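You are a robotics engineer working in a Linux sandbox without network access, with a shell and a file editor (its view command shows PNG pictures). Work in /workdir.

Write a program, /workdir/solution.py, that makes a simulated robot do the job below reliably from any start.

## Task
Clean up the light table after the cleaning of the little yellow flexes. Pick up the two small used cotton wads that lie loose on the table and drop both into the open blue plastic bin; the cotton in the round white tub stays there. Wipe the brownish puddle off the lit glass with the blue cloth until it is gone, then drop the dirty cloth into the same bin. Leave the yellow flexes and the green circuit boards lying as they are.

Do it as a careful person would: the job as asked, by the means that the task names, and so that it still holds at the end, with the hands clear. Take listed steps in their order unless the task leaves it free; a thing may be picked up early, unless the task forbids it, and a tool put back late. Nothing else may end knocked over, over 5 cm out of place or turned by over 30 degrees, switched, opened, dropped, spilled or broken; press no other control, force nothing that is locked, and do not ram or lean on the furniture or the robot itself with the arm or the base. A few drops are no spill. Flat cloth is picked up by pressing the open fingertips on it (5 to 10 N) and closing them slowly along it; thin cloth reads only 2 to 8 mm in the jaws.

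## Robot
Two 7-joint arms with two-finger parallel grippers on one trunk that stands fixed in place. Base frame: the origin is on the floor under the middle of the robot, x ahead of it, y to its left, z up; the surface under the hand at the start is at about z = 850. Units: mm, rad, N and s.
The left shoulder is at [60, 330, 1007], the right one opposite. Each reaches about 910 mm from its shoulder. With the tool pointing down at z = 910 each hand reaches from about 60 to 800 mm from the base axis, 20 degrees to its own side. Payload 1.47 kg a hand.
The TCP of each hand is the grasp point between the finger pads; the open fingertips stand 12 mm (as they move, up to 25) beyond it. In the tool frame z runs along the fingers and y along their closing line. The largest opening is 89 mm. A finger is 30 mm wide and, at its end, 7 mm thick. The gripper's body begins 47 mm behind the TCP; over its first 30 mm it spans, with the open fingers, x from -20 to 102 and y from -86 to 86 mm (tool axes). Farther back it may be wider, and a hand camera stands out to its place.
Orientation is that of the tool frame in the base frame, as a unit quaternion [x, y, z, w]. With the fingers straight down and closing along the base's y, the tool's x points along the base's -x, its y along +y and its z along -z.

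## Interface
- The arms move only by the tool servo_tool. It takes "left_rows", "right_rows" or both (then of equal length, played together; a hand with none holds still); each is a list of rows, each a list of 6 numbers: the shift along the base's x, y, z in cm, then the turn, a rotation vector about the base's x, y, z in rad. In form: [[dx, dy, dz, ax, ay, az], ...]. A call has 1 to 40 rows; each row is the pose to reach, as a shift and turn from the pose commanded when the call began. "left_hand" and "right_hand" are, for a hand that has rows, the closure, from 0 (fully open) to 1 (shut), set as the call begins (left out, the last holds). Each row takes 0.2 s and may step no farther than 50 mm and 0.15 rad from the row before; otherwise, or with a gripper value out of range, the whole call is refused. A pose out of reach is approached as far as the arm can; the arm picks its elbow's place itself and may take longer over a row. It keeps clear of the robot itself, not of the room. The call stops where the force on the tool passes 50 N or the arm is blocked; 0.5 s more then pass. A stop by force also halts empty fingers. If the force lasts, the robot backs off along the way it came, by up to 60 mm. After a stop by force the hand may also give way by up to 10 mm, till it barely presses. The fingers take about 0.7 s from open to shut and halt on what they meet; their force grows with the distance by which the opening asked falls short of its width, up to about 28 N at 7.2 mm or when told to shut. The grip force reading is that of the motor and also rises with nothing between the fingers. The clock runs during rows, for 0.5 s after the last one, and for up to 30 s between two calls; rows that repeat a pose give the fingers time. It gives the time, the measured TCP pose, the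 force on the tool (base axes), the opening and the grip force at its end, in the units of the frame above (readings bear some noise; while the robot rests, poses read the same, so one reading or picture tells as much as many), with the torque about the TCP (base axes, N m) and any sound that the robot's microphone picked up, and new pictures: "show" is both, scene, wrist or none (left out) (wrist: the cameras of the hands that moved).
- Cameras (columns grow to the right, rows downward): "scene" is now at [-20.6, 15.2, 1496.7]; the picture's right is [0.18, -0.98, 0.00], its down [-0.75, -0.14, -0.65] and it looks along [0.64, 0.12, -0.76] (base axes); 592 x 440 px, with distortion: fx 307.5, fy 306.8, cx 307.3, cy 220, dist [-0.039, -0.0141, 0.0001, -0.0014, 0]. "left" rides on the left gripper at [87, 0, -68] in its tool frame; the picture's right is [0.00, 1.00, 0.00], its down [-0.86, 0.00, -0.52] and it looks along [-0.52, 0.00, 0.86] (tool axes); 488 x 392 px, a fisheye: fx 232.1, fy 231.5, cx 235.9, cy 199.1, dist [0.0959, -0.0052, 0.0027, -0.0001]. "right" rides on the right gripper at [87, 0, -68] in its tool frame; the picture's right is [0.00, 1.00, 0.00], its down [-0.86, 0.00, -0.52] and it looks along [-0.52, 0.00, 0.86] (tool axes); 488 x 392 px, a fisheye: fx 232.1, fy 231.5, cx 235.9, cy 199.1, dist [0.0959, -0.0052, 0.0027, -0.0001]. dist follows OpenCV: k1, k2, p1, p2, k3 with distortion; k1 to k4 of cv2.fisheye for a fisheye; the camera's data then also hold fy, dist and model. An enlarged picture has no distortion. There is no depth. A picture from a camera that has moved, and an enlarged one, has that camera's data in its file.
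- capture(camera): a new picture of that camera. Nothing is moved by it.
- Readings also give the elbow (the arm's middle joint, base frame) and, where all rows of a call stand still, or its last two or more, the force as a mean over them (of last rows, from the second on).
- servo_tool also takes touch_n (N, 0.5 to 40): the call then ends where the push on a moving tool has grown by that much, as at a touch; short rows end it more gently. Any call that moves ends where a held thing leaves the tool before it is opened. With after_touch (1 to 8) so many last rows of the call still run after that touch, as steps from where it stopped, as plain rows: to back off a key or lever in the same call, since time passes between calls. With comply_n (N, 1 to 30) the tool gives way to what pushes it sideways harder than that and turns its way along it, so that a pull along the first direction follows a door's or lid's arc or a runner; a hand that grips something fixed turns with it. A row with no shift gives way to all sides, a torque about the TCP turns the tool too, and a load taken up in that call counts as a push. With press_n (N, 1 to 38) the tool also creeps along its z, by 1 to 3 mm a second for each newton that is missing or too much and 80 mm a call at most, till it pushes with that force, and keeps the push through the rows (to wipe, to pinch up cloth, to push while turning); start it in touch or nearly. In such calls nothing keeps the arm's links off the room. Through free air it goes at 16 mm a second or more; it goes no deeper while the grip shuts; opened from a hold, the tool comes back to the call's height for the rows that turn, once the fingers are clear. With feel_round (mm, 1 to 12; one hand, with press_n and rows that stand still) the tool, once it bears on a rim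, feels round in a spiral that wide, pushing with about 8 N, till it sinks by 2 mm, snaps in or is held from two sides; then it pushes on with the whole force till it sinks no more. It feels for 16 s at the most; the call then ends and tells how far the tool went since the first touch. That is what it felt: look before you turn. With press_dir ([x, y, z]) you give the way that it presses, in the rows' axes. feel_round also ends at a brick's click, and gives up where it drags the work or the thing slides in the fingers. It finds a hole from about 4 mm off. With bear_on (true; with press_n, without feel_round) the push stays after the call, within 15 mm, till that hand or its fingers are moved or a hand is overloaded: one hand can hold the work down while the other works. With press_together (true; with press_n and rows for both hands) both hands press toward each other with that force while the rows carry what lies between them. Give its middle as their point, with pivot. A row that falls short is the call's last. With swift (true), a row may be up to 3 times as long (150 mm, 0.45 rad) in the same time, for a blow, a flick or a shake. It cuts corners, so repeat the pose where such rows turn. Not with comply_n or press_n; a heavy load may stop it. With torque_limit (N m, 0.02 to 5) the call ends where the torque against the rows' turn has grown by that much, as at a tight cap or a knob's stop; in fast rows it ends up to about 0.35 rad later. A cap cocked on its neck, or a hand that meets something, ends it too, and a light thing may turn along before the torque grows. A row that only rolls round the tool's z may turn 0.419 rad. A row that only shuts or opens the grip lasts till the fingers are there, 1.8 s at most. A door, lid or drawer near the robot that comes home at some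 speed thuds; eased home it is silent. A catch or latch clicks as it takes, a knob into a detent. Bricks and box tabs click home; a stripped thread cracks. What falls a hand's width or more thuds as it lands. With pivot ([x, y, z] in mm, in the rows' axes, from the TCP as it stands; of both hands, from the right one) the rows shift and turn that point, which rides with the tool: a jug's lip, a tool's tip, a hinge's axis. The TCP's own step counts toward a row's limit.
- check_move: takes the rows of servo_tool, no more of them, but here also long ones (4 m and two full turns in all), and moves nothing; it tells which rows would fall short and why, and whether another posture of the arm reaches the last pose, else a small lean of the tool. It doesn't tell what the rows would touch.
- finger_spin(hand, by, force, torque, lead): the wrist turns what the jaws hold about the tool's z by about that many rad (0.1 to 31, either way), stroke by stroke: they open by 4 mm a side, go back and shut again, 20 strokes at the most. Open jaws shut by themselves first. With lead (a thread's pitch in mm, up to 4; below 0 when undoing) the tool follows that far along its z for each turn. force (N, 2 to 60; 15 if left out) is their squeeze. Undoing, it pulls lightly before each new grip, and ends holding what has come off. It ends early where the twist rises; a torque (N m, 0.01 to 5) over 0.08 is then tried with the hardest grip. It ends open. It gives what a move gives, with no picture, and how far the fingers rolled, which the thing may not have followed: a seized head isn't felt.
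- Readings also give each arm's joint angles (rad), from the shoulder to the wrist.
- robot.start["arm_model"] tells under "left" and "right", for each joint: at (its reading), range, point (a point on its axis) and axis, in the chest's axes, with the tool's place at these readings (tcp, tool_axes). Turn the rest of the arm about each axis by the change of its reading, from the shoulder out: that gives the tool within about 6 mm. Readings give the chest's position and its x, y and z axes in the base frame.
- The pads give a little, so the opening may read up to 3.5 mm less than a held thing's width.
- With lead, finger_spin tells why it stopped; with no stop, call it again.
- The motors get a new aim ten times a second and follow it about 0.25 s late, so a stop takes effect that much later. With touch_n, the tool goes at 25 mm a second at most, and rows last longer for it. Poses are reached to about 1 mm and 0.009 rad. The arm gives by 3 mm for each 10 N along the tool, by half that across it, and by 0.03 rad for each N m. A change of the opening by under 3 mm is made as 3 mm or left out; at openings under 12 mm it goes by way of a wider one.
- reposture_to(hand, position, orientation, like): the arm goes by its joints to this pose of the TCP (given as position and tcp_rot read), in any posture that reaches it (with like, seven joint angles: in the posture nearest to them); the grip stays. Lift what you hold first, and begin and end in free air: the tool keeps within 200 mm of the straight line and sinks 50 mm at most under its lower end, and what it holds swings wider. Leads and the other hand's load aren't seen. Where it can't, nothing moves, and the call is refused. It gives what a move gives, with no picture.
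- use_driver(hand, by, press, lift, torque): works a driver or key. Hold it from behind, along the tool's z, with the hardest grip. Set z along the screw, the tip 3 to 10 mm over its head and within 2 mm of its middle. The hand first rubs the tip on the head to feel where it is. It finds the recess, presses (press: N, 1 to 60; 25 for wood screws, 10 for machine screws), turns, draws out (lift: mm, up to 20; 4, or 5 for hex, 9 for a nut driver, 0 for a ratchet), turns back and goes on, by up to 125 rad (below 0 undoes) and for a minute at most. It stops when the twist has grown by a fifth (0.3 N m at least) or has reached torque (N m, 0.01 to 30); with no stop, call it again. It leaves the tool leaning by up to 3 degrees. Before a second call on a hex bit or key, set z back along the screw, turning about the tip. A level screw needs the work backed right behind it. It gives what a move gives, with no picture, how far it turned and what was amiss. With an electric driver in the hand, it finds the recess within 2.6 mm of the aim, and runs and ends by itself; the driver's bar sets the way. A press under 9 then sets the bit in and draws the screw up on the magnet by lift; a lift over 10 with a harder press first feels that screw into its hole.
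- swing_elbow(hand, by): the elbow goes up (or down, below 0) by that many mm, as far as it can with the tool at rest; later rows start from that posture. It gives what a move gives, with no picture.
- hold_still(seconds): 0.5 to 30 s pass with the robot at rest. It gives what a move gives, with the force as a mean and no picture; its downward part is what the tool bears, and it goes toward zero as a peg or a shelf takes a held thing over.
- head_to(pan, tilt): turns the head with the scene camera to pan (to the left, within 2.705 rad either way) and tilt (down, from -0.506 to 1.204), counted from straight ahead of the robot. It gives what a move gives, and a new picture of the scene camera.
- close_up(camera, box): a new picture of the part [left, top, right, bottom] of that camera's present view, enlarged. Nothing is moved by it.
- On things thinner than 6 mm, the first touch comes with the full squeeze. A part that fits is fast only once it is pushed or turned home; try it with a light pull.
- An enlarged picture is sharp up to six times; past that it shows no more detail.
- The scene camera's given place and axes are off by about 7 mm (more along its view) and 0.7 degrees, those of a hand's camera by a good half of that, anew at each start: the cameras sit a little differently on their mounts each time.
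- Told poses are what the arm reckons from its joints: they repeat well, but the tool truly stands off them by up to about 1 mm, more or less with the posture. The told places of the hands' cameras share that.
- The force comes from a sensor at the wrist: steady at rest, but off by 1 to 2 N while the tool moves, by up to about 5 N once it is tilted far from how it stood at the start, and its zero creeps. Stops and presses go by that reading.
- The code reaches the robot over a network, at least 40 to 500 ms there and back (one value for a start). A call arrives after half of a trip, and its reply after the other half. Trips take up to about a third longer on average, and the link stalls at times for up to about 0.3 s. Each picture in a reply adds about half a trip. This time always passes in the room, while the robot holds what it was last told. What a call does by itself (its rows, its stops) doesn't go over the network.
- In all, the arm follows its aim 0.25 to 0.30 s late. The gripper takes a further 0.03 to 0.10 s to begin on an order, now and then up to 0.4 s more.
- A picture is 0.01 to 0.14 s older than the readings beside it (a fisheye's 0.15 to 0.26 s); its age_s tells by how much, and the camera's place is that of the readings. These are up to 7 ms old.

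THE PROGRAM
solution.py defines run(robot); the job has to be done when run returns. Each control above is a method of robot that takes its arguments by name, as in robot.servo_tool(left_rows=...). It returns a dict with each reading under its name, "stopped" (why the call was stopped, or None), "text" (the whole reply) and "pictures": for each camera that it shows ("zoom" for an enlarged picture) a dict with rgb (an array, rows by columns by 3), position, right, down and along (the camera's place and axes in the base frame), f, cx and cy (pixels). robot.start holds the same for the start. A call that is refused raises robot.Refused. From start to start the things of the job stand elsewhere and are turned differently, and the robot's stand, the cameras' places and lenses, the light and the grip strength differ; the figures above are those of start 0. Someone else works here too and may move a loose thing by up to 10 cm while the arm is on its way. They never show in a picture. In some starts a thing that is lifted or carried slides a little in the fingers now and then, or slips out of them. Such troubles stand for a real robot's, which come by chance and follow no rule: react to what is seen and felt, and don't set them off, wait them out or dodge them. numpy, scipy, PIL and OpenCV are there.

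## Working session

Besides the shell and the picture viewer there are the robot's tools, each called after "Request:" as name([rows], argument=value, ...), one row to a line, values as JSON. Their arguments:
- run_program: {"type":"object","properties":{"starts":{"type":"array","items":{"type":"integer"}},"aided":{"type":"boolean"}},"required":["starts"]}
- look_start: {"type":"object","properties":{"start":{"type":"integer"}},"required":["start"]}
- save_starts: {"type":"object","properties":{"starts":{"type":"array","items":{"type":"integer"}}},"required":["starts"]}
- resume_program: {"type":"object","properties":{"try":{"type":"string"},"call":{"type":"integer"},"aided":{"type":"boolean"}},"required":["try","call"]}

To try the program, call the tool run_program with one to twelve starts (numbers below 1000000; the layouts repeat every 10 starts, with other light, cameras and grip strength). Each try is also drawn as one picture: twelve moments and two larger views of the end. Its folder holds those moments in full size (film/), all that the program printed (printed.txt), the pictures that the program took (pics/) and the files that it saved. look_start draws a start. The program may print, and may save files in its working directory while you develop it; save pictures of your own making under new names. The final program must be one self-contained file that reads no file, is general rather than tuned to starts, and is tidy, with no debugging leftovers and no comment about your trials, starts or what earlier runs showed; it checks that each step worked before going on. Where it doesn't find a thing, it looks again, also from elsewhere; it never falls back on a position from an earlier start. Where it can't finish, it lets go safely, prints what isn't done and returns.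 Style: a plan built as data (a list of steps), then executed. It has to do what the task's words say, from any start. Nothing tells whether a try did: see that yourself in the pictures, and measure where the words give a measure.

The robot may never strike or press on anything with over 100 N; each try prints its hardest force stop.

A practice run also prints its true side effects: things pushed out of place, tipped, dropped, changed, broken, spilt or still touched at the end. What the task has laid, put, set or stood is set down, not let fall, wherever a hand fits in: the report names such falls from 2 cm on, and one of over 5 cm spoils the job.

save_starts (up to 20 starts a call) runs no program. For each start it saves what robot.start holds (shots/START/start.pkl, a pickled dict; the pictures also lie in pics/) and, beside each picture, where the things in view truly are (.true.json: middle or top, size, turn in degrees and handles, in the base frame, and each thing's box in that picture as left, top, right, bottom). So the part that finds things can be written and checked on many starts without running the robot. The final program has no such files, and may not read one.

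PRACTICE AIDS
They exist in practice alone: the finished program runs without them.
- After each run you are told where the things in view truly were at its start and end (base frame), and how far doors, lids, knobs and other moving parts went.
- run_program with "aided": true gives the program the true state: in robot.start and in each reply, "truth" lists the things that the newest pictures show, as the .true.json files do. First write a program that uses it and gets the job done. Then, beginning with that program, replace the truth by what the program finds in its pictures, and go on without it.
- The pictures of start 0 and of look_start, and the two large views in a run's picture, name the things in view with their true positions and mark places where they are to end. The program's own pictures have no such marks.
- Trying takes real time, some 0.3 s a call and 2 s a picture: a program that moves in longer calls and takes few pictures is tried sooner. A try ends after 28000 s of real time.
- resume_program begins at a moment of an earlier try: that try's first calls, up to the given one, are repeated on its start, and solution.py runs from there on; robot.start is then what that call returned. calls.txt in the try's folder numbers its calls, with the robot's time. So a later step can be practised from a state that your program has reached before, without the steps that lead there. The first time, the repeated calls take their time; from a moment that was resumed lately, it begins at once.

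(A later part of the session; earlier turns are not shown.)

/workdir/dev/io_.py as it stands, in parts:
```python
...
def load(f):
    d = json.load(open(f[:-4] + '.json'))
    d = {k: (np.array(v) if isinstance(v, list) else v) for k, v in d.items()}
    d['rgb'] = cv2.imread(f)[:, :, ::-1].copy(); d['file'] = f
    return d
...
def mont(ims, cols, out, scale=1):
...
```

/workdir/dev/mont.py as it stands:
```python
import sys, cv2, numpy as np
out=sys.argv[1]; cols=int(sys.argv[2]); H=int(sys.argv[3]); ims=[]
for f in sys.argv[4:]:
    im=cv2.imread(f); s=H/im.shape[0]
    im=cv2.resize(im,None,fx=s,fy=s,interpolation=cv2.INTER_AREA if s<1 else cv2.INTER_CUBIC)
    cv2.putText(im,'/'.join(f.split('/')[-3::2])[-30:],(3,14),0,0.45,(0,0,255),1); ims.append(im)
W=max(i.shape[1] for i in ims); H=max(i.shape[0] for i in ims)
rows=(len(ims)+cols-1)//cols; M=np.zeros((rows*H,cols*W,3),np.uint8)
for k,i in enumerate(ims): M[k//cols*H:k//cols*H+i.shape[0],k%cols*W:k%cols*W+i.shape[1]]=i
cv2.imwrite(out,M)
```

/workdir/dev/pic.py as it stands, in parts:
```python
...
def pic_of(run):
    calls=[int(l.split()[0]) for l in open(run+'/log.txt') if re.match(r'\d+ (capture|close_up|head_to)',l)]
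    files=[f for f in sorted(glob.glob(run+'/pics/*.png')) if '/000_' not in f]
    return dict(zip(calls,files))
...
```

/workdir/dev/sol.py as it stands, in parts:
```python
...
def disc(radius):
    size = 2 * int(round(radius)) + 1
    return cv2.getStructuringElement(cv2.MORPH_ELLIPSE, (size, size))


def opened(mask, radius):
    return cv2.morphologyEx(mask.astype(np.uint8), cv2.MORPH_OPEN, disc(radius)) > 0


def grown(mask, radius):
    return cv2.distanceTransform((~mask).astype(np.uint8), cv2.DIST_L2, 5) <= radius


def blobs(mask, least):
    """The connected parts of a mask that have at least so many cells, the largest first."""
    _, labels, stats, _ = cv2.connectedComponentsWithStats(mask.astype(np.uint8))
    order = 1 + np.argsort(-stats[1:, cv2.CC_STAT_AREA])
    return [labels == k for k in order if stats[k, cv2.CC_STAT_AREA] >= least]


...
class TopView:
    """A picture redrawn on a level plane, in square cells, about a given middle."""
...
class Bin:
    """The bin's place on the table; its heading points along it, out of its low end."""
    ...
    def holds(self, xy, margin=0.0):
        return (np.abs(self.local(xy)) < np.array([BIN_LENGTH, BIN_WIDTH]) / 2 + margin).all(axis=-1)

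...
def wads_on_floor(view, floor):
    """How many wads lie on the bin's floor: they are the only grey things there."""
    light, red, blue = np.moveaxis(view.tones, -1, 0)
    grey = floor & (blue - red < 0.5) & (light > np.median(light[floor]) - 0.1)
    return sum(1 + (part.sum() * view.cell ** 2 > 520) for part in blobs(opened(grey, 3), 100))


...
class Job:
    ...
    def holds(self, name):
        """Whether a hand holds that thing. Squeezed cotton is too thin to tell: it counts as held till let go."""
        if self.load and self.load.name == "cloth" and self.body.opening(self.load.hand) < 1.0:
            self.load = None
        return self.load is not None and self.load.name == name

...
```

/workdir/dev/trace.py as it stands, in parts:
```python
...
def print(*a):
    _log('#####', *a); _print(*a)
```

```bash
cd /workdir; cat dev/trace.py; cat dev/lg.sh dev/pic.py dev/res.sh dev/build.sh; W=150 dev/lg.sh runs/023_start28 | head -120
```

```text
# development trace
import time as _time
def _log(*a):
    with open('log.txt', 'a') as f: _print(*a, file=f)
_call = Body.call
def _traced(self, control, **a):
    try: rep = _call(self, control, **a)
    except Setback as e:
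        _log('   REFUSED', e); raise
    self.n = getattr(self, 'n', 0) + 1
    h = a.get('hand') or ('left' if 'left_rows' in a else 'right' if 'right_rows' in a else None)
    if h:
        o = {k: v for k, v in a.items() if k in ('touch_n', 'press_n', h + '_hand')}
        _log(f"{self.n} t={rep['t']} {control[:5]} {h} n={len(a.get(h + '_rows', []))} {o} p={self.pose(h)[:3].round(0)} {self.pose(h)[3:].round(2)} F={rep[h + '_wrist_force']} w={rep[h + '_grip_width']} gf={rep[h + '_finger_force']} el={rep[h + '_elbow'][2]:.0f} j={np.round(rep[h + '_joint angles'], 1).tolist()} {(rep['stopped'] or '')[:130]} {rep.get('sound', '')}")
    else: _log(self.n, control, a)
    for t in rep.get('truth', []):
        if 'fresh' not in t['name'] and 'wad' in t['name'] or 'bin' in t['name'] or 'cloth' in t['name']:
            old = _seen.get(t['name'])
            if old is None or np.linalg.norm(np.subtract(old, t['centre'])) > 3: _log('      TRUTH', t['name'], t['centre'], t.get('yaw', ''))
            _seen[t['name']] = t['centre']
    return rep
_seen = {}
Body.call = _traced
def _brief(r):
    if isinstance(r, Bin): return f"Bin({r.middle.round(1)}, {math.degrees(r.heading) + 90:.0f})"
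    if isinstance(r, Wad): return f"Wad({r.middle.round(1)} c={r.contrast:.1f} {r.width:.0f}x{r.length:.0f})"
    if isinstance(r, np.ndarray): return str(r.round(2).tolist()) if r.size < 10 else f"{len(r)} pts at {r.mean(axis=0).round(0) if len(r) else ''}"
    if isinstance(r, (list, tuple)): return '[' + ', '.join(map(_brief, r)) + ']'
    return str(r)[:60] if not isinstance(r, dict) else 'pic'
def _wrap(f, name):
    def g(*a, **k):
        t = _time.process_time()
        try: r = f(*a, **k)
        except Setback as e:
            _log('   >', name, 'SETBACK', e); raise
        _log('   >', name, _brief(r), f"({_time.process_time() - t:.1f}s)"); return r
    return g
for _n in ('find_bin', 'find_wads', 'find_cloth', 'bin_is_at', 'wads_on_floor', 'cloth_on_floor', 'plan_wad_grasp', 'plan_cloth_grasp', 'plan_drop', 'plan_wipe'):
    globals()[_n] = _wrap(globals()[_n], _n)
for _n in ('measure_wad', 'inspect_glass', 'cloth_is_at', 'pick_up_cloth'):
    setattr(Job, _n, _wrap(getattr(Job, _n), _n))
_print = print
def print(*a):
    _log('#####', *a); _print(*a)
#!/bin/bash
# short view of a log: no plain moves, no joint angles
f=$1/log.txt; shift
grep -v "TRUTH microfibre\|close_up\|capture" $f | sed -e 's/ j=\[[^]]*\]//' -e 's/stopped in row [0-9]* ([a-z]* hand): the force on the tool changed.*/TOUCH/' -e "s/\(_hand': 0\.[0-9][0-9]\)[0-9]*/\1/" -e 's/\(\.[0-9][0-9]\)[0-9][0-9]*/\1/g' | cut -c1-${W:-170}
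# pic.py run call...: file names of the pictures taken at those calls of the log
import sys,re,glob
def pic_of(run):
    calls=[int(l.split()[0]) for l in open(run+'/log.txt') if re.match(r'\d+ (capture|close_up|head_to)',l)]
    files=[f for f in sorted(glob.glob(run+'/pics/*.png')) if '/000_' not in f]
    return dict(zip(calls,files))
if __name__=='__main__':
    m=pic_of(sys.argv[1]); print(' '.join(m[int(c)] for c in sys.argv[2:]))
#!/bin/bash
for d in "$@"; do echo "== $d $(tail -1 $d/calls.txt)"; grep "#####" $d/log.txt | grep -v "Done:" | uniq -c; python3 - $d <<'P'
import re,sys
J=[[float(x) for x in m.split(',')] for m in re.findall(r' j=\[([^\]]*)\]',open(sys.argv[1]+'/log.txt').read())]
el=[int(x) for x in re.findall(r' el=(\d+)',open(sys.argv[1]+'/log.txt').read())]
print('   max|j1,j3,j7|',[max(abs(j[k]) for j in J) for k in (0,2,6)],'min elbow',min(el))
P
done
#!/bin/bash
# build.sh: dev/sol.py only; build.sh trace: solution.py with the trace; build.sh go: plain solution.py
cd /workdir; cat src/[0-9]*.py > dev/sol.py; python3 -m py_compile dev/sol.py || exit 1
[ "$1" = go ] && cp dev/sol.py solution.py
[ "$1" = trace ] && cat dev/sol.py dev/trace.py > solution.py
true
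1 t=4.0 servo left n=17 {'left_hand': 1.0} p=[ 290.  450. 1190.] [ 2. -0.  0.] F=[0.0, -0.1, 0.0] w=0.0 gf=20.5 el=1272  
      TRUTH used cotton wad [530.0, -211.0, 853.0] 
      TRUTH parts bin [262.0, 62.0, 912.0] 8.0
      TRUTH cotton wad [608.0, 110.0, 854.0] 
2 t=5.3 servo left n=3 {'left_hand': 1.0} p=[ 290.  450. 1190.] [ 2. -0.  0.] F=[-0.1, -0.1, -0.1] w=0.0 gf=20.3 el=1272  
3 t=9.3 servo right n=17 {'right_hand': 1.0} p=[ 290. -450. 1190.] [-2.  0.  0.] F=[0.0, -0.1, 0.0] w=0.0 gf=21.8 el=1248  
4 t=10.8 swing right n=0 {} p=[ 290. -450. 1190.] [-2. -0.  0.] F=[0.0, 0.0, 0.0] w=0.0 gf=22.4 el=1272  
5 t=12.0 servo right n=3 {'right_hand': 1.0} p=[ 290. -450. 1190.] [-2.  0.  0.] F=[-0.1, -0.1, 0.0] w=0.0 gf=22.6 el=1272  
6 head_to {'pan': 0.0, 'tilt': 0.85}
   > find_bin Bin([272.9  68.5], 370) (0.3s)
7 t=17.1 servo left n=14 {} p=[ 260.   90. 1167.] [2.09 0.   0.  ] F=[-0.1, 0.0, -0.1] w=0.0 gf=19.5 el=1268  
8 t=18.4 swing left n=0 {} p=[ 260.   90. 1167.] [ 2.09  0.   -0.  ] F=[0.1, 0.0, -0.1] w=0.0 gf=20.4 el=1283  
   > find_bin Bin([263.5  65.2], 368) (0.2s)
##### Done: the bin is found.
10 t=21.4 servo left n=10 {} p=[ 290.  450. 1190.] [ 2.01  0.   -0.  ] F=[-0.1, 0.1, -0.2] w=0.0 gf=19.7 el=1259  
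11 t=22.8 swing left n=0 {} p=[ 290.  450. 1190.] [ 2.01  0.   -0.  ] F=[0.1, -0.2, 0.1] w=0.0 gf=19.7 el=1274  
12 head_to {'pan': 0.0, 'tilt': 0.85}
   > find_bin Bin([270.9  69. ], 368) (0.2s)
   > find_wads [Wad([ 538.4 -202.5] c=4.7 21x24), Wad([613.  121.5] c=3.7 20x31)] (0.5s)
14 t=27.3 servo right n=9 {} p=[ 495. -277. 1032.] [-2.1 -0.  -0. ] F=[-0.4, -0.5, 0.3] w=0.0 gf=21.9 el=1304  
   > find_wads [Wad([ 532.8 -209.8] c=1.4 20x20)] (0.1s)
16 t=31.0 servo right n=14 {} p=[ 457. -167. 1032.] [-3.66  0.   -0.  ] F=[-0.2, -0.3, 0.0] w=0.0 gf=22.5 el=1304  
17 t=32.0 swing right n=0 {} p=[ 457. -167. 1032.] [-3.66  0.    0.  ] F=[-0.2, -0.2, 0.1] w=0.0 gf=22.5 el=1304  
   > find_wads [Wad([ 530.3 -212.4] c=1.7 19x21)] (0.1s)
   > measure_wad [Wad([ 530.3 -209.9] c=1.7 19x21), 101 pts at [ 470. -178.]] (0.3s)
   > plan_wad_grasp [[530.14, -208.92, 1028.8, -3.0, 0.0, -0.0], [530.14, -208.92, 898.32, -3.0, 0.0, -0.0], [530.14, -208.92, 874.32, -3.0, 0.0, -0.0
19 t=34.3 servo right n=7 {'right_hand': 0.57} p=[ 530. -209. 1029.] [-3. -0. -0.] F=[-0.3, 0.0, 0.0] w=38.0 gf=0.0 el=1299  
20 t=40.4 servo right n=15 {'touch_n': 7} p=[ 530. -209.  898.] [-3.  0.  0.] F=[-0.2, -0.2, 0.1] w=38.0 gf=0.0 el=1291  
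   > find_wads [Wad([ 535.6 -210. ] c=1.1 20x20)] (0.0s)
22 t=44.0 servo right n=17 {'touch_n': 2.5} p=[ 530. -208.  874.] [-3.  0.  0.] F=[-0.4, -0.1, 0.4] w=38.0 gf=0.0 el=1287 TOUCH
23 t=46.0 servo right n=5 {'right_hand': 1.0, 'press_n': 2} p=[ 530. -208.  876.] [-3.  0.  0.] F=[0.1, -0.1, 1.6] w=0.7 gf=27.9 el=1287  
24 t=47.5 servo right n=4 {} p=[ 530. -209.  898.] [-3.01  0.    0.  ] F=[-0.1, 0.1, 0.0] w=0.7 gf=27.8 el=1291  
      TRUTH used cotton wad [527.0, -210.0, 875.0] 
25 t=50.1 servo right n=10 {} p=[ 530. -210. 1029.] [-3.   -0.01  0.  ] F=[-0.1, 0.1, -0.1] w=0.7 gf=28.0 el=1299  
      TRUTH used cotton wad [527.0, -210.0, 1007.0] 
   > plan_drop [[256.69, 114.77, 1031.0, -3.0, 0.0, 0.0], [256.69, 114.77, 975.0, -3.0, 0.0, 0.0]] (0.1s)
26 t=54.5 servo right n=18 {} p=[ 257.  115. 1031.] [-3.  0. -0.] F=[-0.1, -0.1, -0.1] w=0.7 gf=27.5 el=1298  
      TRUTH used cotton wad [255.0, 115.0, 1009.0] 
27 t=55.4 swing right n=0 {} p=[ 257.  115. 1031.] [-3.  0. -0.] F=[-0.1, 0.0, 0.0] w=0.7 gf=27.7 el=1298  
   > bin_is_at True (0.1s)
29 t=58.7 servo right n=7 {'touch_n': 7} p=[257. 115. 975.] [-3.  0. -0.] F=[-0.1, 0.1, 0.0] w=0.7 gf=28.1 el=1297  
      TRUTH used cotton wad [254.0, 115.0, 953.0] 
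30 t=60.0 servo right n=2 {'right_hand': 0.84} p=[257. 115. 975.] [-3.  0. -0.] F=[-0.2, 0.1, 0.1] w=13.9 gf=0.1 el=1297  
31 t=61.3 servo right n=2 {'right_hand': 0.68} p=[257. 115. 975.] [-3.  0. -0.] F=[-0.3, 0.2, 0.1] w=28.1 gf=0.0 el=1297  
      TRUTH used cotton wad [220.0, 92.0, 857.0] 
32 t=62.5 servo right n=2 {'right_hand': 0.49} p=[257. 115. 975.] [-3.  0. -0.] F=[-0.2, 0.1, 0.1] w=44.9 gf=0.1 el=1297  
33 t=64.6 servo right n=5 {'right_hand': 1.0} p=[257. 115. 975.] [-3.  0. -0.] F=[-0.2, 0.0, 0.0] w=0.0 gf=22.9 el=1297  
34 t=66.2 servo right n=3 {'right_hand': 0.49} p=[257. 115. 975.] [-3.  0. -0.] F=[-0.1, 0.1, 0.1] w=44.9 gf=0.0 el=1297  
35 t=67.7 servo right n=4 {} p=[ 256.  115. 1032.] [-3.01  0.   -0.  ] F=[-0.2, 0.1, 0.0] w=44.9 gf=0.1 el=1299  
36 t=69.5 servo right n=6 {} p=[ 239.   58. 1166.] [-2.88 -0.    0.01] F=[-0.1, 0.0, -0.2] w=44.9 gf=0.0 el=1303  
37 t=70.5 swing right n=0 {} p=[ 239.   58. 1166.] [-2.88 -0.    0.01] F=[0.0, -0.1, -0.1] w=44.9 gf=0.0 el=1303  
   > find_bin Bin([264.4  62.9], 368) (0.6s)
   > wads_on_floor 0 (0.0s)
##### Setback: the wad is not to be seen in the bin.
40 t=74.7 servo right n=13 {} p=[ 290. -450. 1190.] [-2.  0. -0.] F=[-0.4, 0.2, 0.4] w=44.9 gf=0.1 el=1246  
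41 t=76.2 swing right n=0 {} p=[ 290. -450. 1190.] [-2.01 -0.   -0.01] F=[0.0, 0.1, -0.1] w=44.9 gf=0.2 el=1271  
42 t=79.2 servo left n=12 {} p=[ 569.  197. 1032.] [ 2.09 -0.    0.  ] F=[-0.2, 0.2, 0.0] w=0.0 gf=20.4 el=1287  
43 t=80.2 swing left n=0 {} p=[ 569.  196. 1032.] [ 2.09 -0.   -0.  ] F=[0.0, 0.1, 0.0] w=0.0 gf=20.6 el=1287  
   > find_wads [Wad([608.2 115.8] c=5.0 20x28)] (0.2s)
45 t=84.1 servo left n=14 {} p=[ 533.   72. 1032.] [ 3.67 -0.    0.  ] F=[-0.1, 0.1, 0.1] w=0.0 gf=20.1 el=1282  
   > find_wads [Wad([603.1 109.7] c=5.6 19x30)] (0.2s)
   > measure_wad [Wad([608.6 110.2] c=5.6 19x30), 953 pts at [614. 137.]] (0.6s)
47 t=87.6 servo left n=12 {} p=[ 242.   50. 1167.] [ 3.67 -0.    0.  ] F=[0.1, 0.0, 0.0] w=0.0 gf=20.7 el=1288  
48 t=88.7 swing left n=0 {} p=[ 242.   51. 1167.] [ 3.67 -0.    0.  ] F=[0.0, -0.1, 0.0] w=0.0 gf=20.0 el=1293  
   > find_bin Bin([263.6  61.1], 368) (0.6s)
   > plan_wad_grasp [[606.54, 107.84, 1028.8, 4.33, 0.0, -0.0], [606.54, 107.84, 898.39, 4.33, 0.0, -0.0], [606.54, 107.84, 874.39, 4.33, 0.0, -0.0], 
50 t=92.5 servo left n=11 {'left_hand': 0.58} p=[ 606.  108. 1029.] [4.32 0.   0.  ] F=[-0.2, -0.1, -0.1] w=37.0 gf=0.0 el=1256  
51 t=98.5 servo left n=15 {'touch_n': 7} p=[607. 107. 899.] [4.33 0.   0.  ] F=[-0.2, 0.0, 0.0] w=37.0 gf=0.1 el=1246  
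   > find_wads [Wad([608.4 109.1] c=6.0 19x33)] (0.1s)
53 t=102.5 servo left n=18 {'touch_n': 2.5} p=[607. 107. 875.] [4.32 0.   0.  ] F=[0.1, -0.1, 0.6] w=37.0 gf=0.2 el=1241 TOUCH
54 t=104.7 servo left n=5 {'left_hand': 1.0, 'press_n': 2} p=[607. 107. 875.] [4.32 0.   0.  ] F=[-0.4, 0.1, 2.2] w=1.7 gf=28.0 el=1241  
55 t=106.2 servo left n=4 {} p=[606. 108. 898.] [ 4.32  0.   -0.01] F=[-0.1, -0.1, 0.1] w=1.3 gf=28.3 el=1246  
      TRUTH cotton wad [607.0, 110.0, 876.0] 
56 t=108.9 servo left n=10 {} p=[ 607.  108. 1029.] [ 4.33 -0.01  0.  ] F=[0.1, 0.0, -0.1] w=1.3 gf=27.8 el=1255  
      TRUTH cotton wad [608.0, 110.0, 1007.0] 
   > plan_drop [[266.98, 36.31, 1031.0, 3.28, 0.0, 0.0], [266.98, 36.31, 955.0, 3.28, 0.0, 0.0]] (0.1s)
57 t=112.6 servo left n=15 {} p=[ 266.   37. 1031.] [ 3.28  0.   -0.  ] F=[-0.1, -0.2, 0.2] w=1.3 gf=28.1 el=1294  
      TRUTH cotton wad [269.0, 37.0, 1009.0] 
   > bin_is_at True (0.3s)
59 t=117.0 servo left n=9 {'touch_n': 7} p=[267.  36. 955.] [ 3.27  0.   -0.  ] F=[-0.1, -0.2, 0.1] w=1.3 gf=27.5 el=1298  
      TRUTH cotton wad [270.0, 36.0, 934.0] 
60 t=118.2 servo left n=2 {'left_hand': 0.84} p=[267.  36. 955.] [ 3.27  0.   -0.  ] F=[-0.2, -0.2, 0.1] w=14.5 gf=0.1 el=1298  
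61 t=119.5 servo left n=2 {'left_hand': 0.68} p=[267.  36. 955.] [ 3.27  0.   -0.  ] F=[-0.2, -0.2, 0.1] w=28.4 gf=0.0 el=1298  
      TRUTH cotton wad [245.0, 25.0, 858.0] 
62 t=120.7 servo left n=2 {'left_hand': 0.49} p=[267.  36. 955.] [ 3.27  0.   -0.  ] F=[-0.2, -0.2, 0.0] w=45.2 gf=0.0 el=1298  
63 t=122.8 servo left n=5 {'left_hand': 1.0} p=[267.  36. 955.] [ 3.27  0.   -0.  ] F=[-0.2, -0.2, 0.0] w=0.0 gf=22.4 el=1298  
64 t=124.0 servo left n=2 {'left_hand': 0.84} p=[267.  36. 955.] [ 3.27  0.   -0.  ] F=[-0.2, -0.1, 0.1] w=13.9 gf=0.1 el=1298  
65 t=125.3 servo left n=2 {'left_hand': 0.68} p=[267.  36. 955.] [ 3.27  0.   -0.  ] F=[-0.2, -0.1, 0.1] w=28.1 gf=0.0 el=1298  
66 t=126.5 servo left n=2 {'left_hand': 0.49} p=[267.  36. 955.] [ 3.27  0.   -0.  ] F=[-0.2, -0.2, 0.2] w=44.9 gf=0.0 el=1298  
67 t=128.6 servo left n=5 {'left_hand': 1.0} p=[267.  36. 955.] [ 3.27  0.   -0.  ] F=[-0.2, -0.2, 0.2] w=0.0 gf=22.5 el=1298  
68 t=129.9 servo left n=2 {'left_hand': 0.84} p=[267.  36. 955.] [ 3.27  0.   -0.  ] F=[-0.2, -0.1, 0.2] w=13.9 gf=0.1 el=1298  
69 t=131.1 servo left n=2 {'left_hand': 0.68} p=[267.  36. 955.] [ 3.27  0.   -0.  ] F=[-0.2, -0.1, 0.1] w=28.1 gf=0.0 el=1298  
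70 t=132.4 servo left n=2 {'left_hand': 0.49} p=[267.  36. 955.] [ 3.27  0.   -0.  ] F=[-0.2, -0.1, 0.1] w=44.9 gf=0.0 el=1298  
71 t=134.4 servo left n=5 {'left_hand': 1.0} p=[267.  36. 955.] [ 3.27  0.   -0.  ] F=[-0.1, -0.2, 0.1] w=0.0 gf=20.1 el=1298  
72 t=136.1 servo left n=3 {'left_hand': 0.49} p=[267.  36. 955.] [ 3.27  0.   -0.  ] F=[-0.2, -0.2, 0.1] w=45.2 gf=0.0 el=1298  
73 t=137.8 servo left n=5 {} p=[ 267.   37. 1032.] [3.28 0.   0.  ] F=[-0.2, -0.1, 0.0] w=45.2 gf=0.1 el=1295  
74 t=139.6 servo left n=6 {} p=[ 238.   60. 1167.] [ 3.14 -0.01 -0.01] F=[0.0, -0.1, -0.1] w=45.2 gf=0.1 el=1291  
   > find_bin Bin([264.6  61.2], 368) (0.7s)
   > wads_on_floor 2 (0.0s)
##### Done: the first cotton wad is in the bin.
##### Done: the second cotton wad is in the bin.
77 t=143.3 servo left n=10 {} p=[ 290.  451. 1189.] [ 2.  0. -0.] F=[-0.3, -0.1, 0.0] w=45.2 gf=0.1 el=1210  
78 t=145.2 swing left n=0 {} p=[ 291.  450. 1190.] [2. 0. 0.] F=[0.0, -0.4, 0.2] w=45.2 gf=0.2 el=1274  
79 head_to {'pan': 0.0, 'tilt': 0.85}
   > find_bin Bin([271.1  68.6], 368) (0.6s)
81 t=151.4 servo right n=17 {} p=[ 411.  -75. 1088.] [-0.52  0.48  0.15] F=[-0.1, -0.2, 0.1] w=44.9 gf=0.0 el=1287  
   > inspect_glass None (0.1s)
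83 t=155.7 servo right n=17 {} p=[ 290. -451. 1190.] [-2. -0.  0.] F=[-0.1, 0.1, 0.0] w=44.9 gf=0.1 el=1271  
84 head_to {'pan': 0.0, 'tilt': 0.85}
   > find_bin Bin([271.5  69.2], 369) (0.7s)
   > find_cloth 6117 pts at [ 352. -246.] (0.0s)
85 t=160.0 servo right n=7 {} p=[ 338. -269. 1081.] [-2.1  0.  -0. ] F=[-0.2, -0.3, 0.0] w=44.9 gf=0.1 el=1269  
   > find_cloth 10227 pts at [ 343. -250.] (0.0s)
   > plan_cloth_grasp [[343.58, -250.6, 1028.8, -3.14, 0.0, -0.0], [343.58, -250.6, 886.4, -3.14, 0.0, -0.0], [343.58, -250.6, 862.4, -3.14, 0.0, -0.0
87 t=162.9 servo right n=10 {'right_hand': 0.0} p=[ 344. -250. 1029.] [-3.14 -0.   -0.  ] F=[0.0, -0.1, 0.1] w=88.8 gf=0.1 el=1261  
88 t=164.0 swing right n=0 {} p=[ 344. -250. 1029.] [-3.13  0.   -0.  ] F=[-0.2, -0.1, 0.1] w=88.8 gf=0.1 el=1266  
89 t=170.6 servo right n=16 {'touch_n': 7} p=[ 343. -251.  886.] [-3.14 -0.    0.01] F=[-0.2, -0.1, 0.3] w=88.8 gf=0.0 el=1282  
   > cloth_is_at True (0.0s)
91 t=174.3 servo right n=18 {'touch_n': 2.5} p=[ 344. -250.  863.] [-3.14  0.   -0.  ] F=[-0.1, 0.1, 1.0] w=88.8 gf=0.3 el=1288 TOUCH
92 t=175.6 servo right n=3 {'right_hand': 0.0, 'press_n': 7} p=[ 345. -250.  863.] [-3.14  0.01 -0.  ] F=[-1.5, -0.6, 8.3] w=89.1 gf=0.8 el=1288  
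```

```bash
cd /workdir; grep -n "wads_on_floor" -B4 runs/023_start2[578]/log.txt | grep -v "servo\|swing" | cut -c1-150; grep "TRUTH.*wad" runs/023_start2[57]/log.txt | awk '$NF+0<870 || 1' | cut -c1-100
```

```text
runs/023_start25/log.txt-60-38 capture {'camera': 'left'}
runs/023_start25/log.txt-61-   > find_bin Bin([571.7 355.3], 219) (0.2s)
runs/023_start25/log.txt-62-39 close_up {'camera': 'left', 'box': [188, 30, 293, 178]}
runs/023_start25/log.txt:63:   > wads_on_floor 0 (0.0s)
--
runs/023_start25/log.txt-118-73 capture {'camera': 'left'}
runs/023_start25/log.txt-119-   > find_bin Bin([570.5 355.4], 219) (0.7s)
runs/023_start25/log.txt-120-74 close_up {'camera': 'left', 'box': [165, 55, 316, 158]}
runs/023_start25/log.txt:121:   > wads_on_floor 1 (0.0s)
--
runs/023_start25/log.txt-194-122 capture {'camera': 'left'}
runs/023_start25/log.txt-195-   > find_bin Bin([571.2 355.2], 219) (0.9s)
runs/023_start25/log.txt-196-123 close_up {'camera': 'left', 'box': [175, 28, 287, 180]}
runs/023_start25/log.txt:197:   > wads_on_floor 1 (0.0s)
--
runs/023_start27/log.txt-60-39 capture {'camera': 'right'}
runs/023_start27/log.txt-61-   > find_bin Bin([313.1 216.4], 383) (0.7s)
runs/023_start27/log.txt-62-40 close_up {'camera': 'right', 'box': [155, 44, 318, 178]}
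runs/023_start27/log.txt:63:   > wads_on_floor 1 (0.0s)
--
runs/023_start27/log.txt-100-64 capture {'camera': 'left'}
runs/023_start27/log.txt-101-   > find_bin Bin([312.4 215.3], 383) (0.7s)
runs/023_start27/log.txt-102-65 close_up {'camera': 'left', 'box': [164, 58, 314, 161]}
runs/023_start27/log.txt:103:   > wads_on_floor 1 (0.0s)
--
runs/023_start27/log.txt-181-118 capture {'camera': 'left'}
runs/023_start27/log.txt-182-   > find_bin Bin([313.9 213.9], 382) (0.7s)
runs/023_start27/log.txt-183-119 close_up {'camera': 'left', 'box': [187, 23, 296, 174]}
runs/023_start27/log.txt:184:   > wads_on_floor 1 (0.0s)
--
runs/023_start28/log.txt-59-38 capture {'camera': 'right'}
runs/023_start28/log.txt-60-   > find_bin Bin([264.4  62.9], 368) (0.6s)
runs/023_start28/log.txt-61-39 close_up {'camera': 'right', 'box': [167, 54, 320, 160]}
runs/023_start28/log.txt:62:   > wads_on_floor 0 (0.0s)
--
runs/023_start28/log.txt-112-75 capture {'camera': 'left'}
runs/023_start28/log.txt-113-   > find_bin Bin([264.6  61.2], 368) (0.7s)
runs/023_start28/log.txt-114-76 close_up {'camera': 'left', 'box': [154, 51, 307, 160]}
runs/023_start28/log.txt:115:   > wads_on_floor 2 (0.0s)
runs/023_start25/log.txt:      TRUTH used cotton wad [530.0, -61.0, 853.0] 
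runs/023_start25/log.txt:      TRUTH cotton wad [666.0, 250.0, 854.0] 
runs/023_start25/log.txt:      TRUTH used cotton wad [529.0, -61.0, 856.0] 
runs/023_start25/log.txt:      TRUTH used cotton wad [530.0, -61.0, 879.0] 
runs/023_start25/log.txt:      TRUTH used cotton wad [529.0, -62.0, 1010.0] 
runs/023_start25/log.txt:      TRUTH used cotton wad [604.0, 316.0, 1013.0] 
runs/023_start25/log.txt:      TRUTH used cotton wad [604.0, 315.0, 946.0] 
runs/023_start25/log.txt:      TRUTH used cotton wad [605.0, 316.0, 857.0] 
runs/023_start25/log.txt:      TRUTH cotton wad [667.0, 248.0, 875.0] 
runs/023_start25/log.txt:      TRUTH cotton wad [694.0, 215.0, 1006.0] 
runs/023_start25/log.txt:      TRUTH cotton wad [555.0, 375.0, 1006.0] 
runs/023_start25/log.txt:      TRUTH cotton wad [554.0, 375.0, 930.0] 
runs/023_start25/log.txt:      TRUTH cotton wad [551.0, 391.0, 860.0] 
runs/023_start27/log.txt:      TRUTH used cotton wad [530.0, -161.0, 853.0] 
runs/023_start27/log.txt:      TRUTH cotton wad [608.0, 160.0, 854.0] 
runs/023_start27/log.txt:      TRUTH used cotton wad [529.0, -158.0, 876.0] 
runs/023_start27/log.txt:      TRUTH used cotton wad [529.0, -158.0, 1006.0] 
runs/023_start27/log.txt:      TRUTH used cotton wad [293.0, 255.0, 1008.0] 
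runs/023_start27/log.txt:      TRUTH used cotton wad [293.0, 255.0, 952.0] 
runs/023_start27/log.txt:      TRUTH used cotton wad [309.0, 261.0, 857.0] 
runs/023_start27/log.txt:      TRUTH cotton wad [606.0, 160.0, 876.0] 
runs/023_start27/log.txt:      TRUTH cotton wad [607.0, 160.0, 1007.0] 
runs/023_start27/log.txt:      TRUTH cotton wad [325.0, 194.0, 1010.0] 
runs/023_start27/log.txt:      TRUTH cotton wad [325.0, 194.0, 934.0] 
runs/023_start27/log.txt:      TRUTH cotton wad [331.0, 171.0, 858.0] 
runs/023_start27/log.txt:      TRUTH cotton wad [332.0, 172.0, 862.0] 
```

```bash
cd /workdir; python3 dev/mont.py view/a.png 4 380 $(python3 dev/pic.py runs/023_start25 39 74 123) $(python3 dev/pic.py runs/023_start27 40 65 119) $(python3 dev/pic.py runs/023_start28 39 76)
```

```text
(no output)
```

View /workdir/view/a.png

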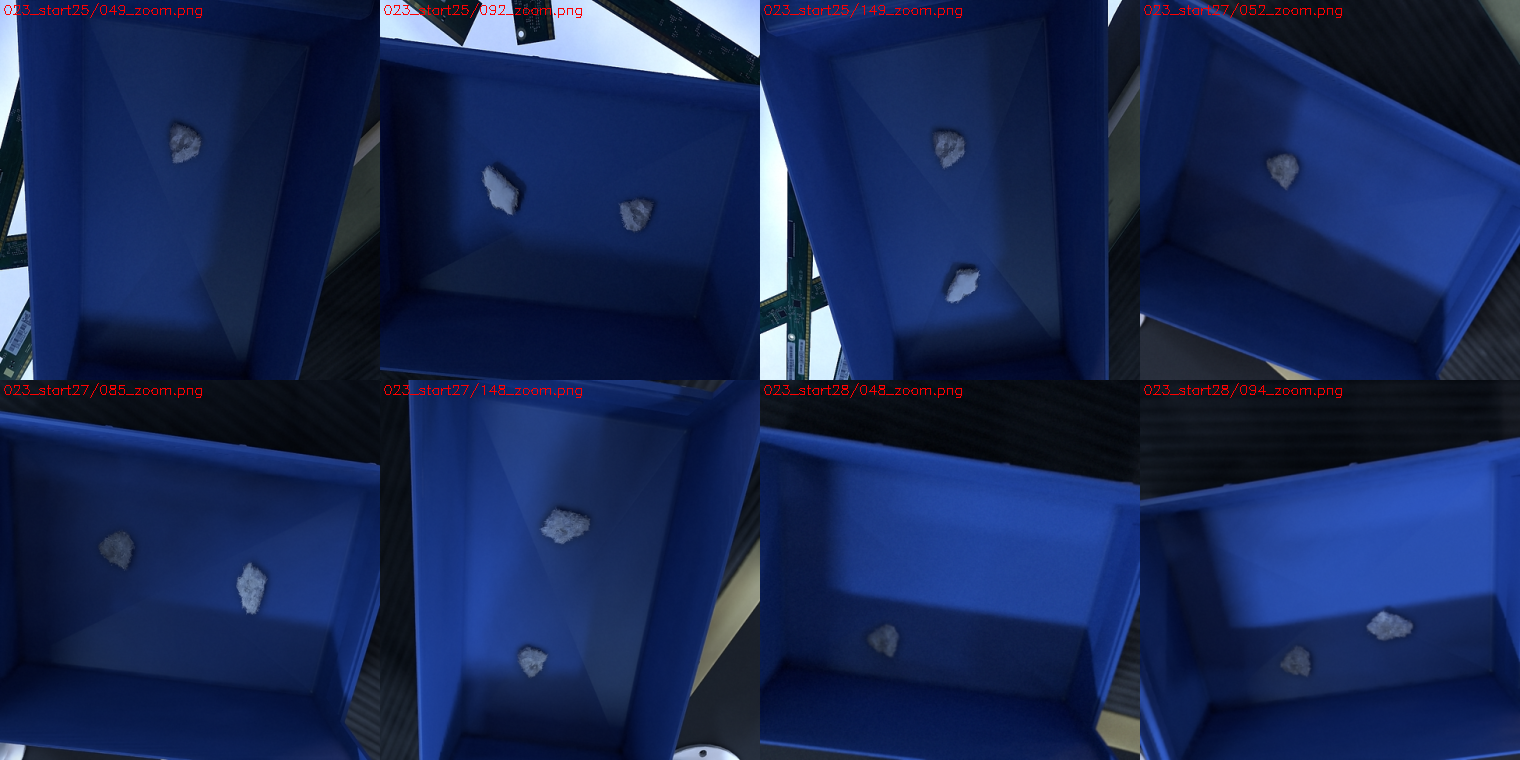

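```bash
cd /workdir; cat dev/io_.py; cat > dev/t11.py <<'E'
# all bin-floor pictures of the runs: the count against the truth
import sys,re,glob,math,json,pickle; sys.path.insert(0,'dev')
import numpy as np, cv2
from io_ import *
from pic import pic_of
import sol
def cases(word):
    for run in sorted(glob.glob('runs/0[0-9][0-9]_*')):
        try: L=open(run+'/log.txt').read().split('\n')
        except Exception: continue
        m=pic_of(run); bin_=None; call=None; wads={}; tb=None
        for l in L:
            g=re.search(r'find_bin Bin\(\[ *([-\d.]+) +([-\d.]+) *\], (-?\d+)',l)
            if g: bin_=sol.Bin(float(g[1]),float(g[2]),math.radians(int(g[3])-90))
            g=re.match(r'(\d+) close_up',l)
            if g: call=int(g[1])
            g=re.search(r'TRUTH (.*wad) (\[.*\])',l)
            if g: wads[g[1]]=json.loads(g[2])
            if '> '+word in l and call in m and bin_ is not None:
                n=sum(bool(bin_.holds(np.array(w[:2]))) and w[2]<880 for w in wads.values()) if wads else None
                yield run,call,m[call],bin_,n,l.split()[2]
def floor_view(f,b):
    v=sol.TopView(load(f),b.middle,145,1.0,sol.WAD_Z+3); return v,b.holds(v.xy)&v.seen
if __name__=='__main__':
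    bad=0;tot=0
    for run,call,f,b,n,said in cases('wads_on_floor'):
        v,fl=floor_view(f,b); k=sol.wads_on_floor(v,fl); tot+=1
        if k!=n: bad+=1; print(run,call,f,'truth',n,'said',said,'now',k)
    print(bad,'of',tot)
E
dev/build.sh; python3 dev/t11.py
```

```text
import json, glob, cv2, numpy as np, os
def load(f):
    d = json.load(open(f[:-4] + '.json'))
    d = {k: (np.array(v) if isinstance(v, list) else v) for k, v in d.items()}
    d['rgb'] = cv2.imread(f)[:, :, ::-1].copy(); d['file'] = f
    return d
def pics(run, pat='*'):
    return [load(f) for f in sorted(glob.glob(f'{run}/pics/{pat}.png'))]
def mont(ims, cols, out, scale=1):
    H = max(i.shape[0] for i in ims); W = max(i.shape[1] for i in ims)
    M = np.zeros(((len(ims) + cols - 1) // cols * H, cols * W, 3), np.uint8)
    for k, i in enumerate(ims):
        if i.ndim == 2: i = np.dstack([i] * 3)
        M[k // cols * H:k // cols * H + i.shape[0], k % cols * W:k % cols * W + i.shape[1]] = i
    if scale != 1: M = cv2.resize(M, None, fx=scale, fy=scale, interpolation=cv2.INTER_AREA if scale < 1 else cv2.INTER_NEAREST)
    cv2.imwrite(out, M[:, :, ::-1])
runs/018_start21 120 runs/018_start21/pics/149_zoom.png truth 2 said 1 now 1
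runs/018_start21 172 runs/018_start21/pics/207_zoom.png truth 2 said 1 now 1
runs/018_start23 55 runs/018_start23/pics/071_zoom.png truth 2 said 1 now 1
runs/018_start23 109 runs/018_start23/pics/133_zoom.png truth 2 said 1 now 1
runs/018_start25 63 runs/018_start25/pics/080_zoom.png truth 2 said 1 now 1
runs/018_start25 112 runs/018_start25/pics/137_zoom.png truth 2 said 1 now 1
runs/023_start25 39 runs/023_start25/pics/049_zoom.png truth 1 said 0 now 0
runs/023_start25 74 runs/023_start25/pics/092_zoom.png truth 2 said 1 now 1
runs/023_start27 65 runs/023_start27/pics/085_zoom.png truth 2 said 1 now 1
runs/023_start27 119 runs/023_start27/pics/148_zoom.png truth 2 said 1 now 1
runs/023_start28 39 runs/023_start28/pics/048_zoom.png truth 1 said 0 now 0
11 of 38
```

```bash
cd /workdir; cat > dev/t12.py <<'E'
import sys; sys.path.insert(0,'dev')
from t11 import *
ims=[]
for run,call,f,b,n,said in cases('wads_on_floor'):
    v,fl=floor_view(f,b)
    light,red,blue=np.moveaxis(v.tones,-1,0)
    R=light+(2*red-blue)/3
    out=[]
    top=cv2.morphologyEx(R,cv2.MORPH_TOPHAT,sol.disc(19))
    g=cv2.morphologyEx(red-blue,cv2.MORPH_TOPHAT,sol.disc(19))
    m=sol.opened(fl&(top>0.25)&(g>0.2)&(blue-red<0.85),3)
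    print(run[5:],call,n,[(int(p.sum()),round(float(np.median(top[p])),2),round(float(np.median(g[p])),2),round(float(np.median((blue-red)[p])),2)) for p in sol.blobs(m,20)])
    im=np.clip(v.rgb*1.6,0,255).astype(np.uint8); e=sol.grown(m,2)&~m; im[e]=(255,0,0); im[sol.grown(fl,1)&~fl]=(0,255,0); ims.append(im)
mont(ims,8,'view/a.png',0.68)
E
python3 dev/t12.py
```

```text
016_start0 32 1 [(355, 1.17, 1.02, 0.35)]
016_start0 56 2 [(470, 1.37, 0.88, 0.4), (358, 1.08, 0.87, 0.41)]
016_start5 44 1 [(344, 1.08, 0.93, 0.42)]
017_start5 31 1 [(330, 1.14, 0.94, 0.42)]
017_start5 63 2 [(430, 1.33, 0.95, 0.46), (338, 1.39, 0.96, 0.43)]
018_start21 33 0 []
018_start21 57 1 [(442, 1.28, 0.99, 0.4)]
018_start21 120 2 [(497, 1.32, 0.98, 0.38)]
018_start21 172 2 [(512, 1.18, 0.97, 0.39)]
018_start22 33 1 [(354, 1.07, 0.94, 0.4)]
018_start22 57 2 [(479, 1.47, 0.86, 0.34), (368, 0.93, 0.77, 0.42)]
018_start23 33 1 [(350, 1.35, 1.01, 0.35)]
018_start23 55 2 [(599, 1.39, 0.96, 0.36)]
018_start23 109 2 [(609, 1.37, 0.95, 0.36)]
018_start25 31 1 [(347, 1.16, 0.95, 0.47)]
018_start25 63 2 [(682, 1.15, 0.96, 0.5)]
018_start25 112 2 [(668, 1.28, 0.95, 0.46)]
018_start26 33 1 [(348, 1.35, 1.01, 0.37)]
018_start26 57 2 [(744, 1.32, 0.81, 0.41)]
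018_start27 37 1 [(373, 1.2, 0.97, 0.37)]
018_start27 59 2 [(446, 1.33, 0.83, 0.45), (343, 0.97, 0.93, 0.44)]
018_start28 31 1 [(337, 1.07, 1.0, 0.44)]
018_start30 33 1 [(352, 1.12, 1.02, 0.38)]
018_start30 55 2 [(463, 1.5, 0.92, 0.37), (369, 1.13, 0.88, 0.34)]
023_start21 40 1 [(364, 1.13, 0.91, 0.42)]
023_start21 67 2 [(450, 1.2, 0.79, 0.5), (348, 1.07, 0.91, 0.47)]
023_start22 39 1 [(387, 1.09, 0.77, 0.44)]
023_start22 66 2 [(486, 1.3, 0.81, 0.4), (406, 1.07, 0.76, 0.44)]
023_start23 44 1 [(351, 1.46, 0.97, 0.41)]
023_start23 69 2 [(462, 1.24, 0.81, 0.43), (359, 1.45, 0.95, 0.37)]
023_start25 39 1 [(333, 0.91, 0.8, 0.49)]
023_start25 74 2 [(433, 1.59, 1.02, 0.47), (339, 1.15, 0.98, 0.5)]
023_start25 123 2 [(444, 1.26, 0.83, 0.48), (344, 0.89, 0.77, 0.48)]
023_start27 40 1 [(377, 1.07, 0.9, 0.42)]
023_start27 65 2 [(444, 1.31, 0.89, 0.45), (344, 0.93, 0.77, 0.51)]
023_start27 119 2 [(438, 0.9, 0.67, 0.51), (351, 1.08, 0.77, 0.48)]
023_start28 39 1 [(351, 0.99, 0.84, 0.54)]
023_start28 76 2 [(462, 1.15, 0.79, 0.49), (387, 0.92, 0.68, 0.49)]
```

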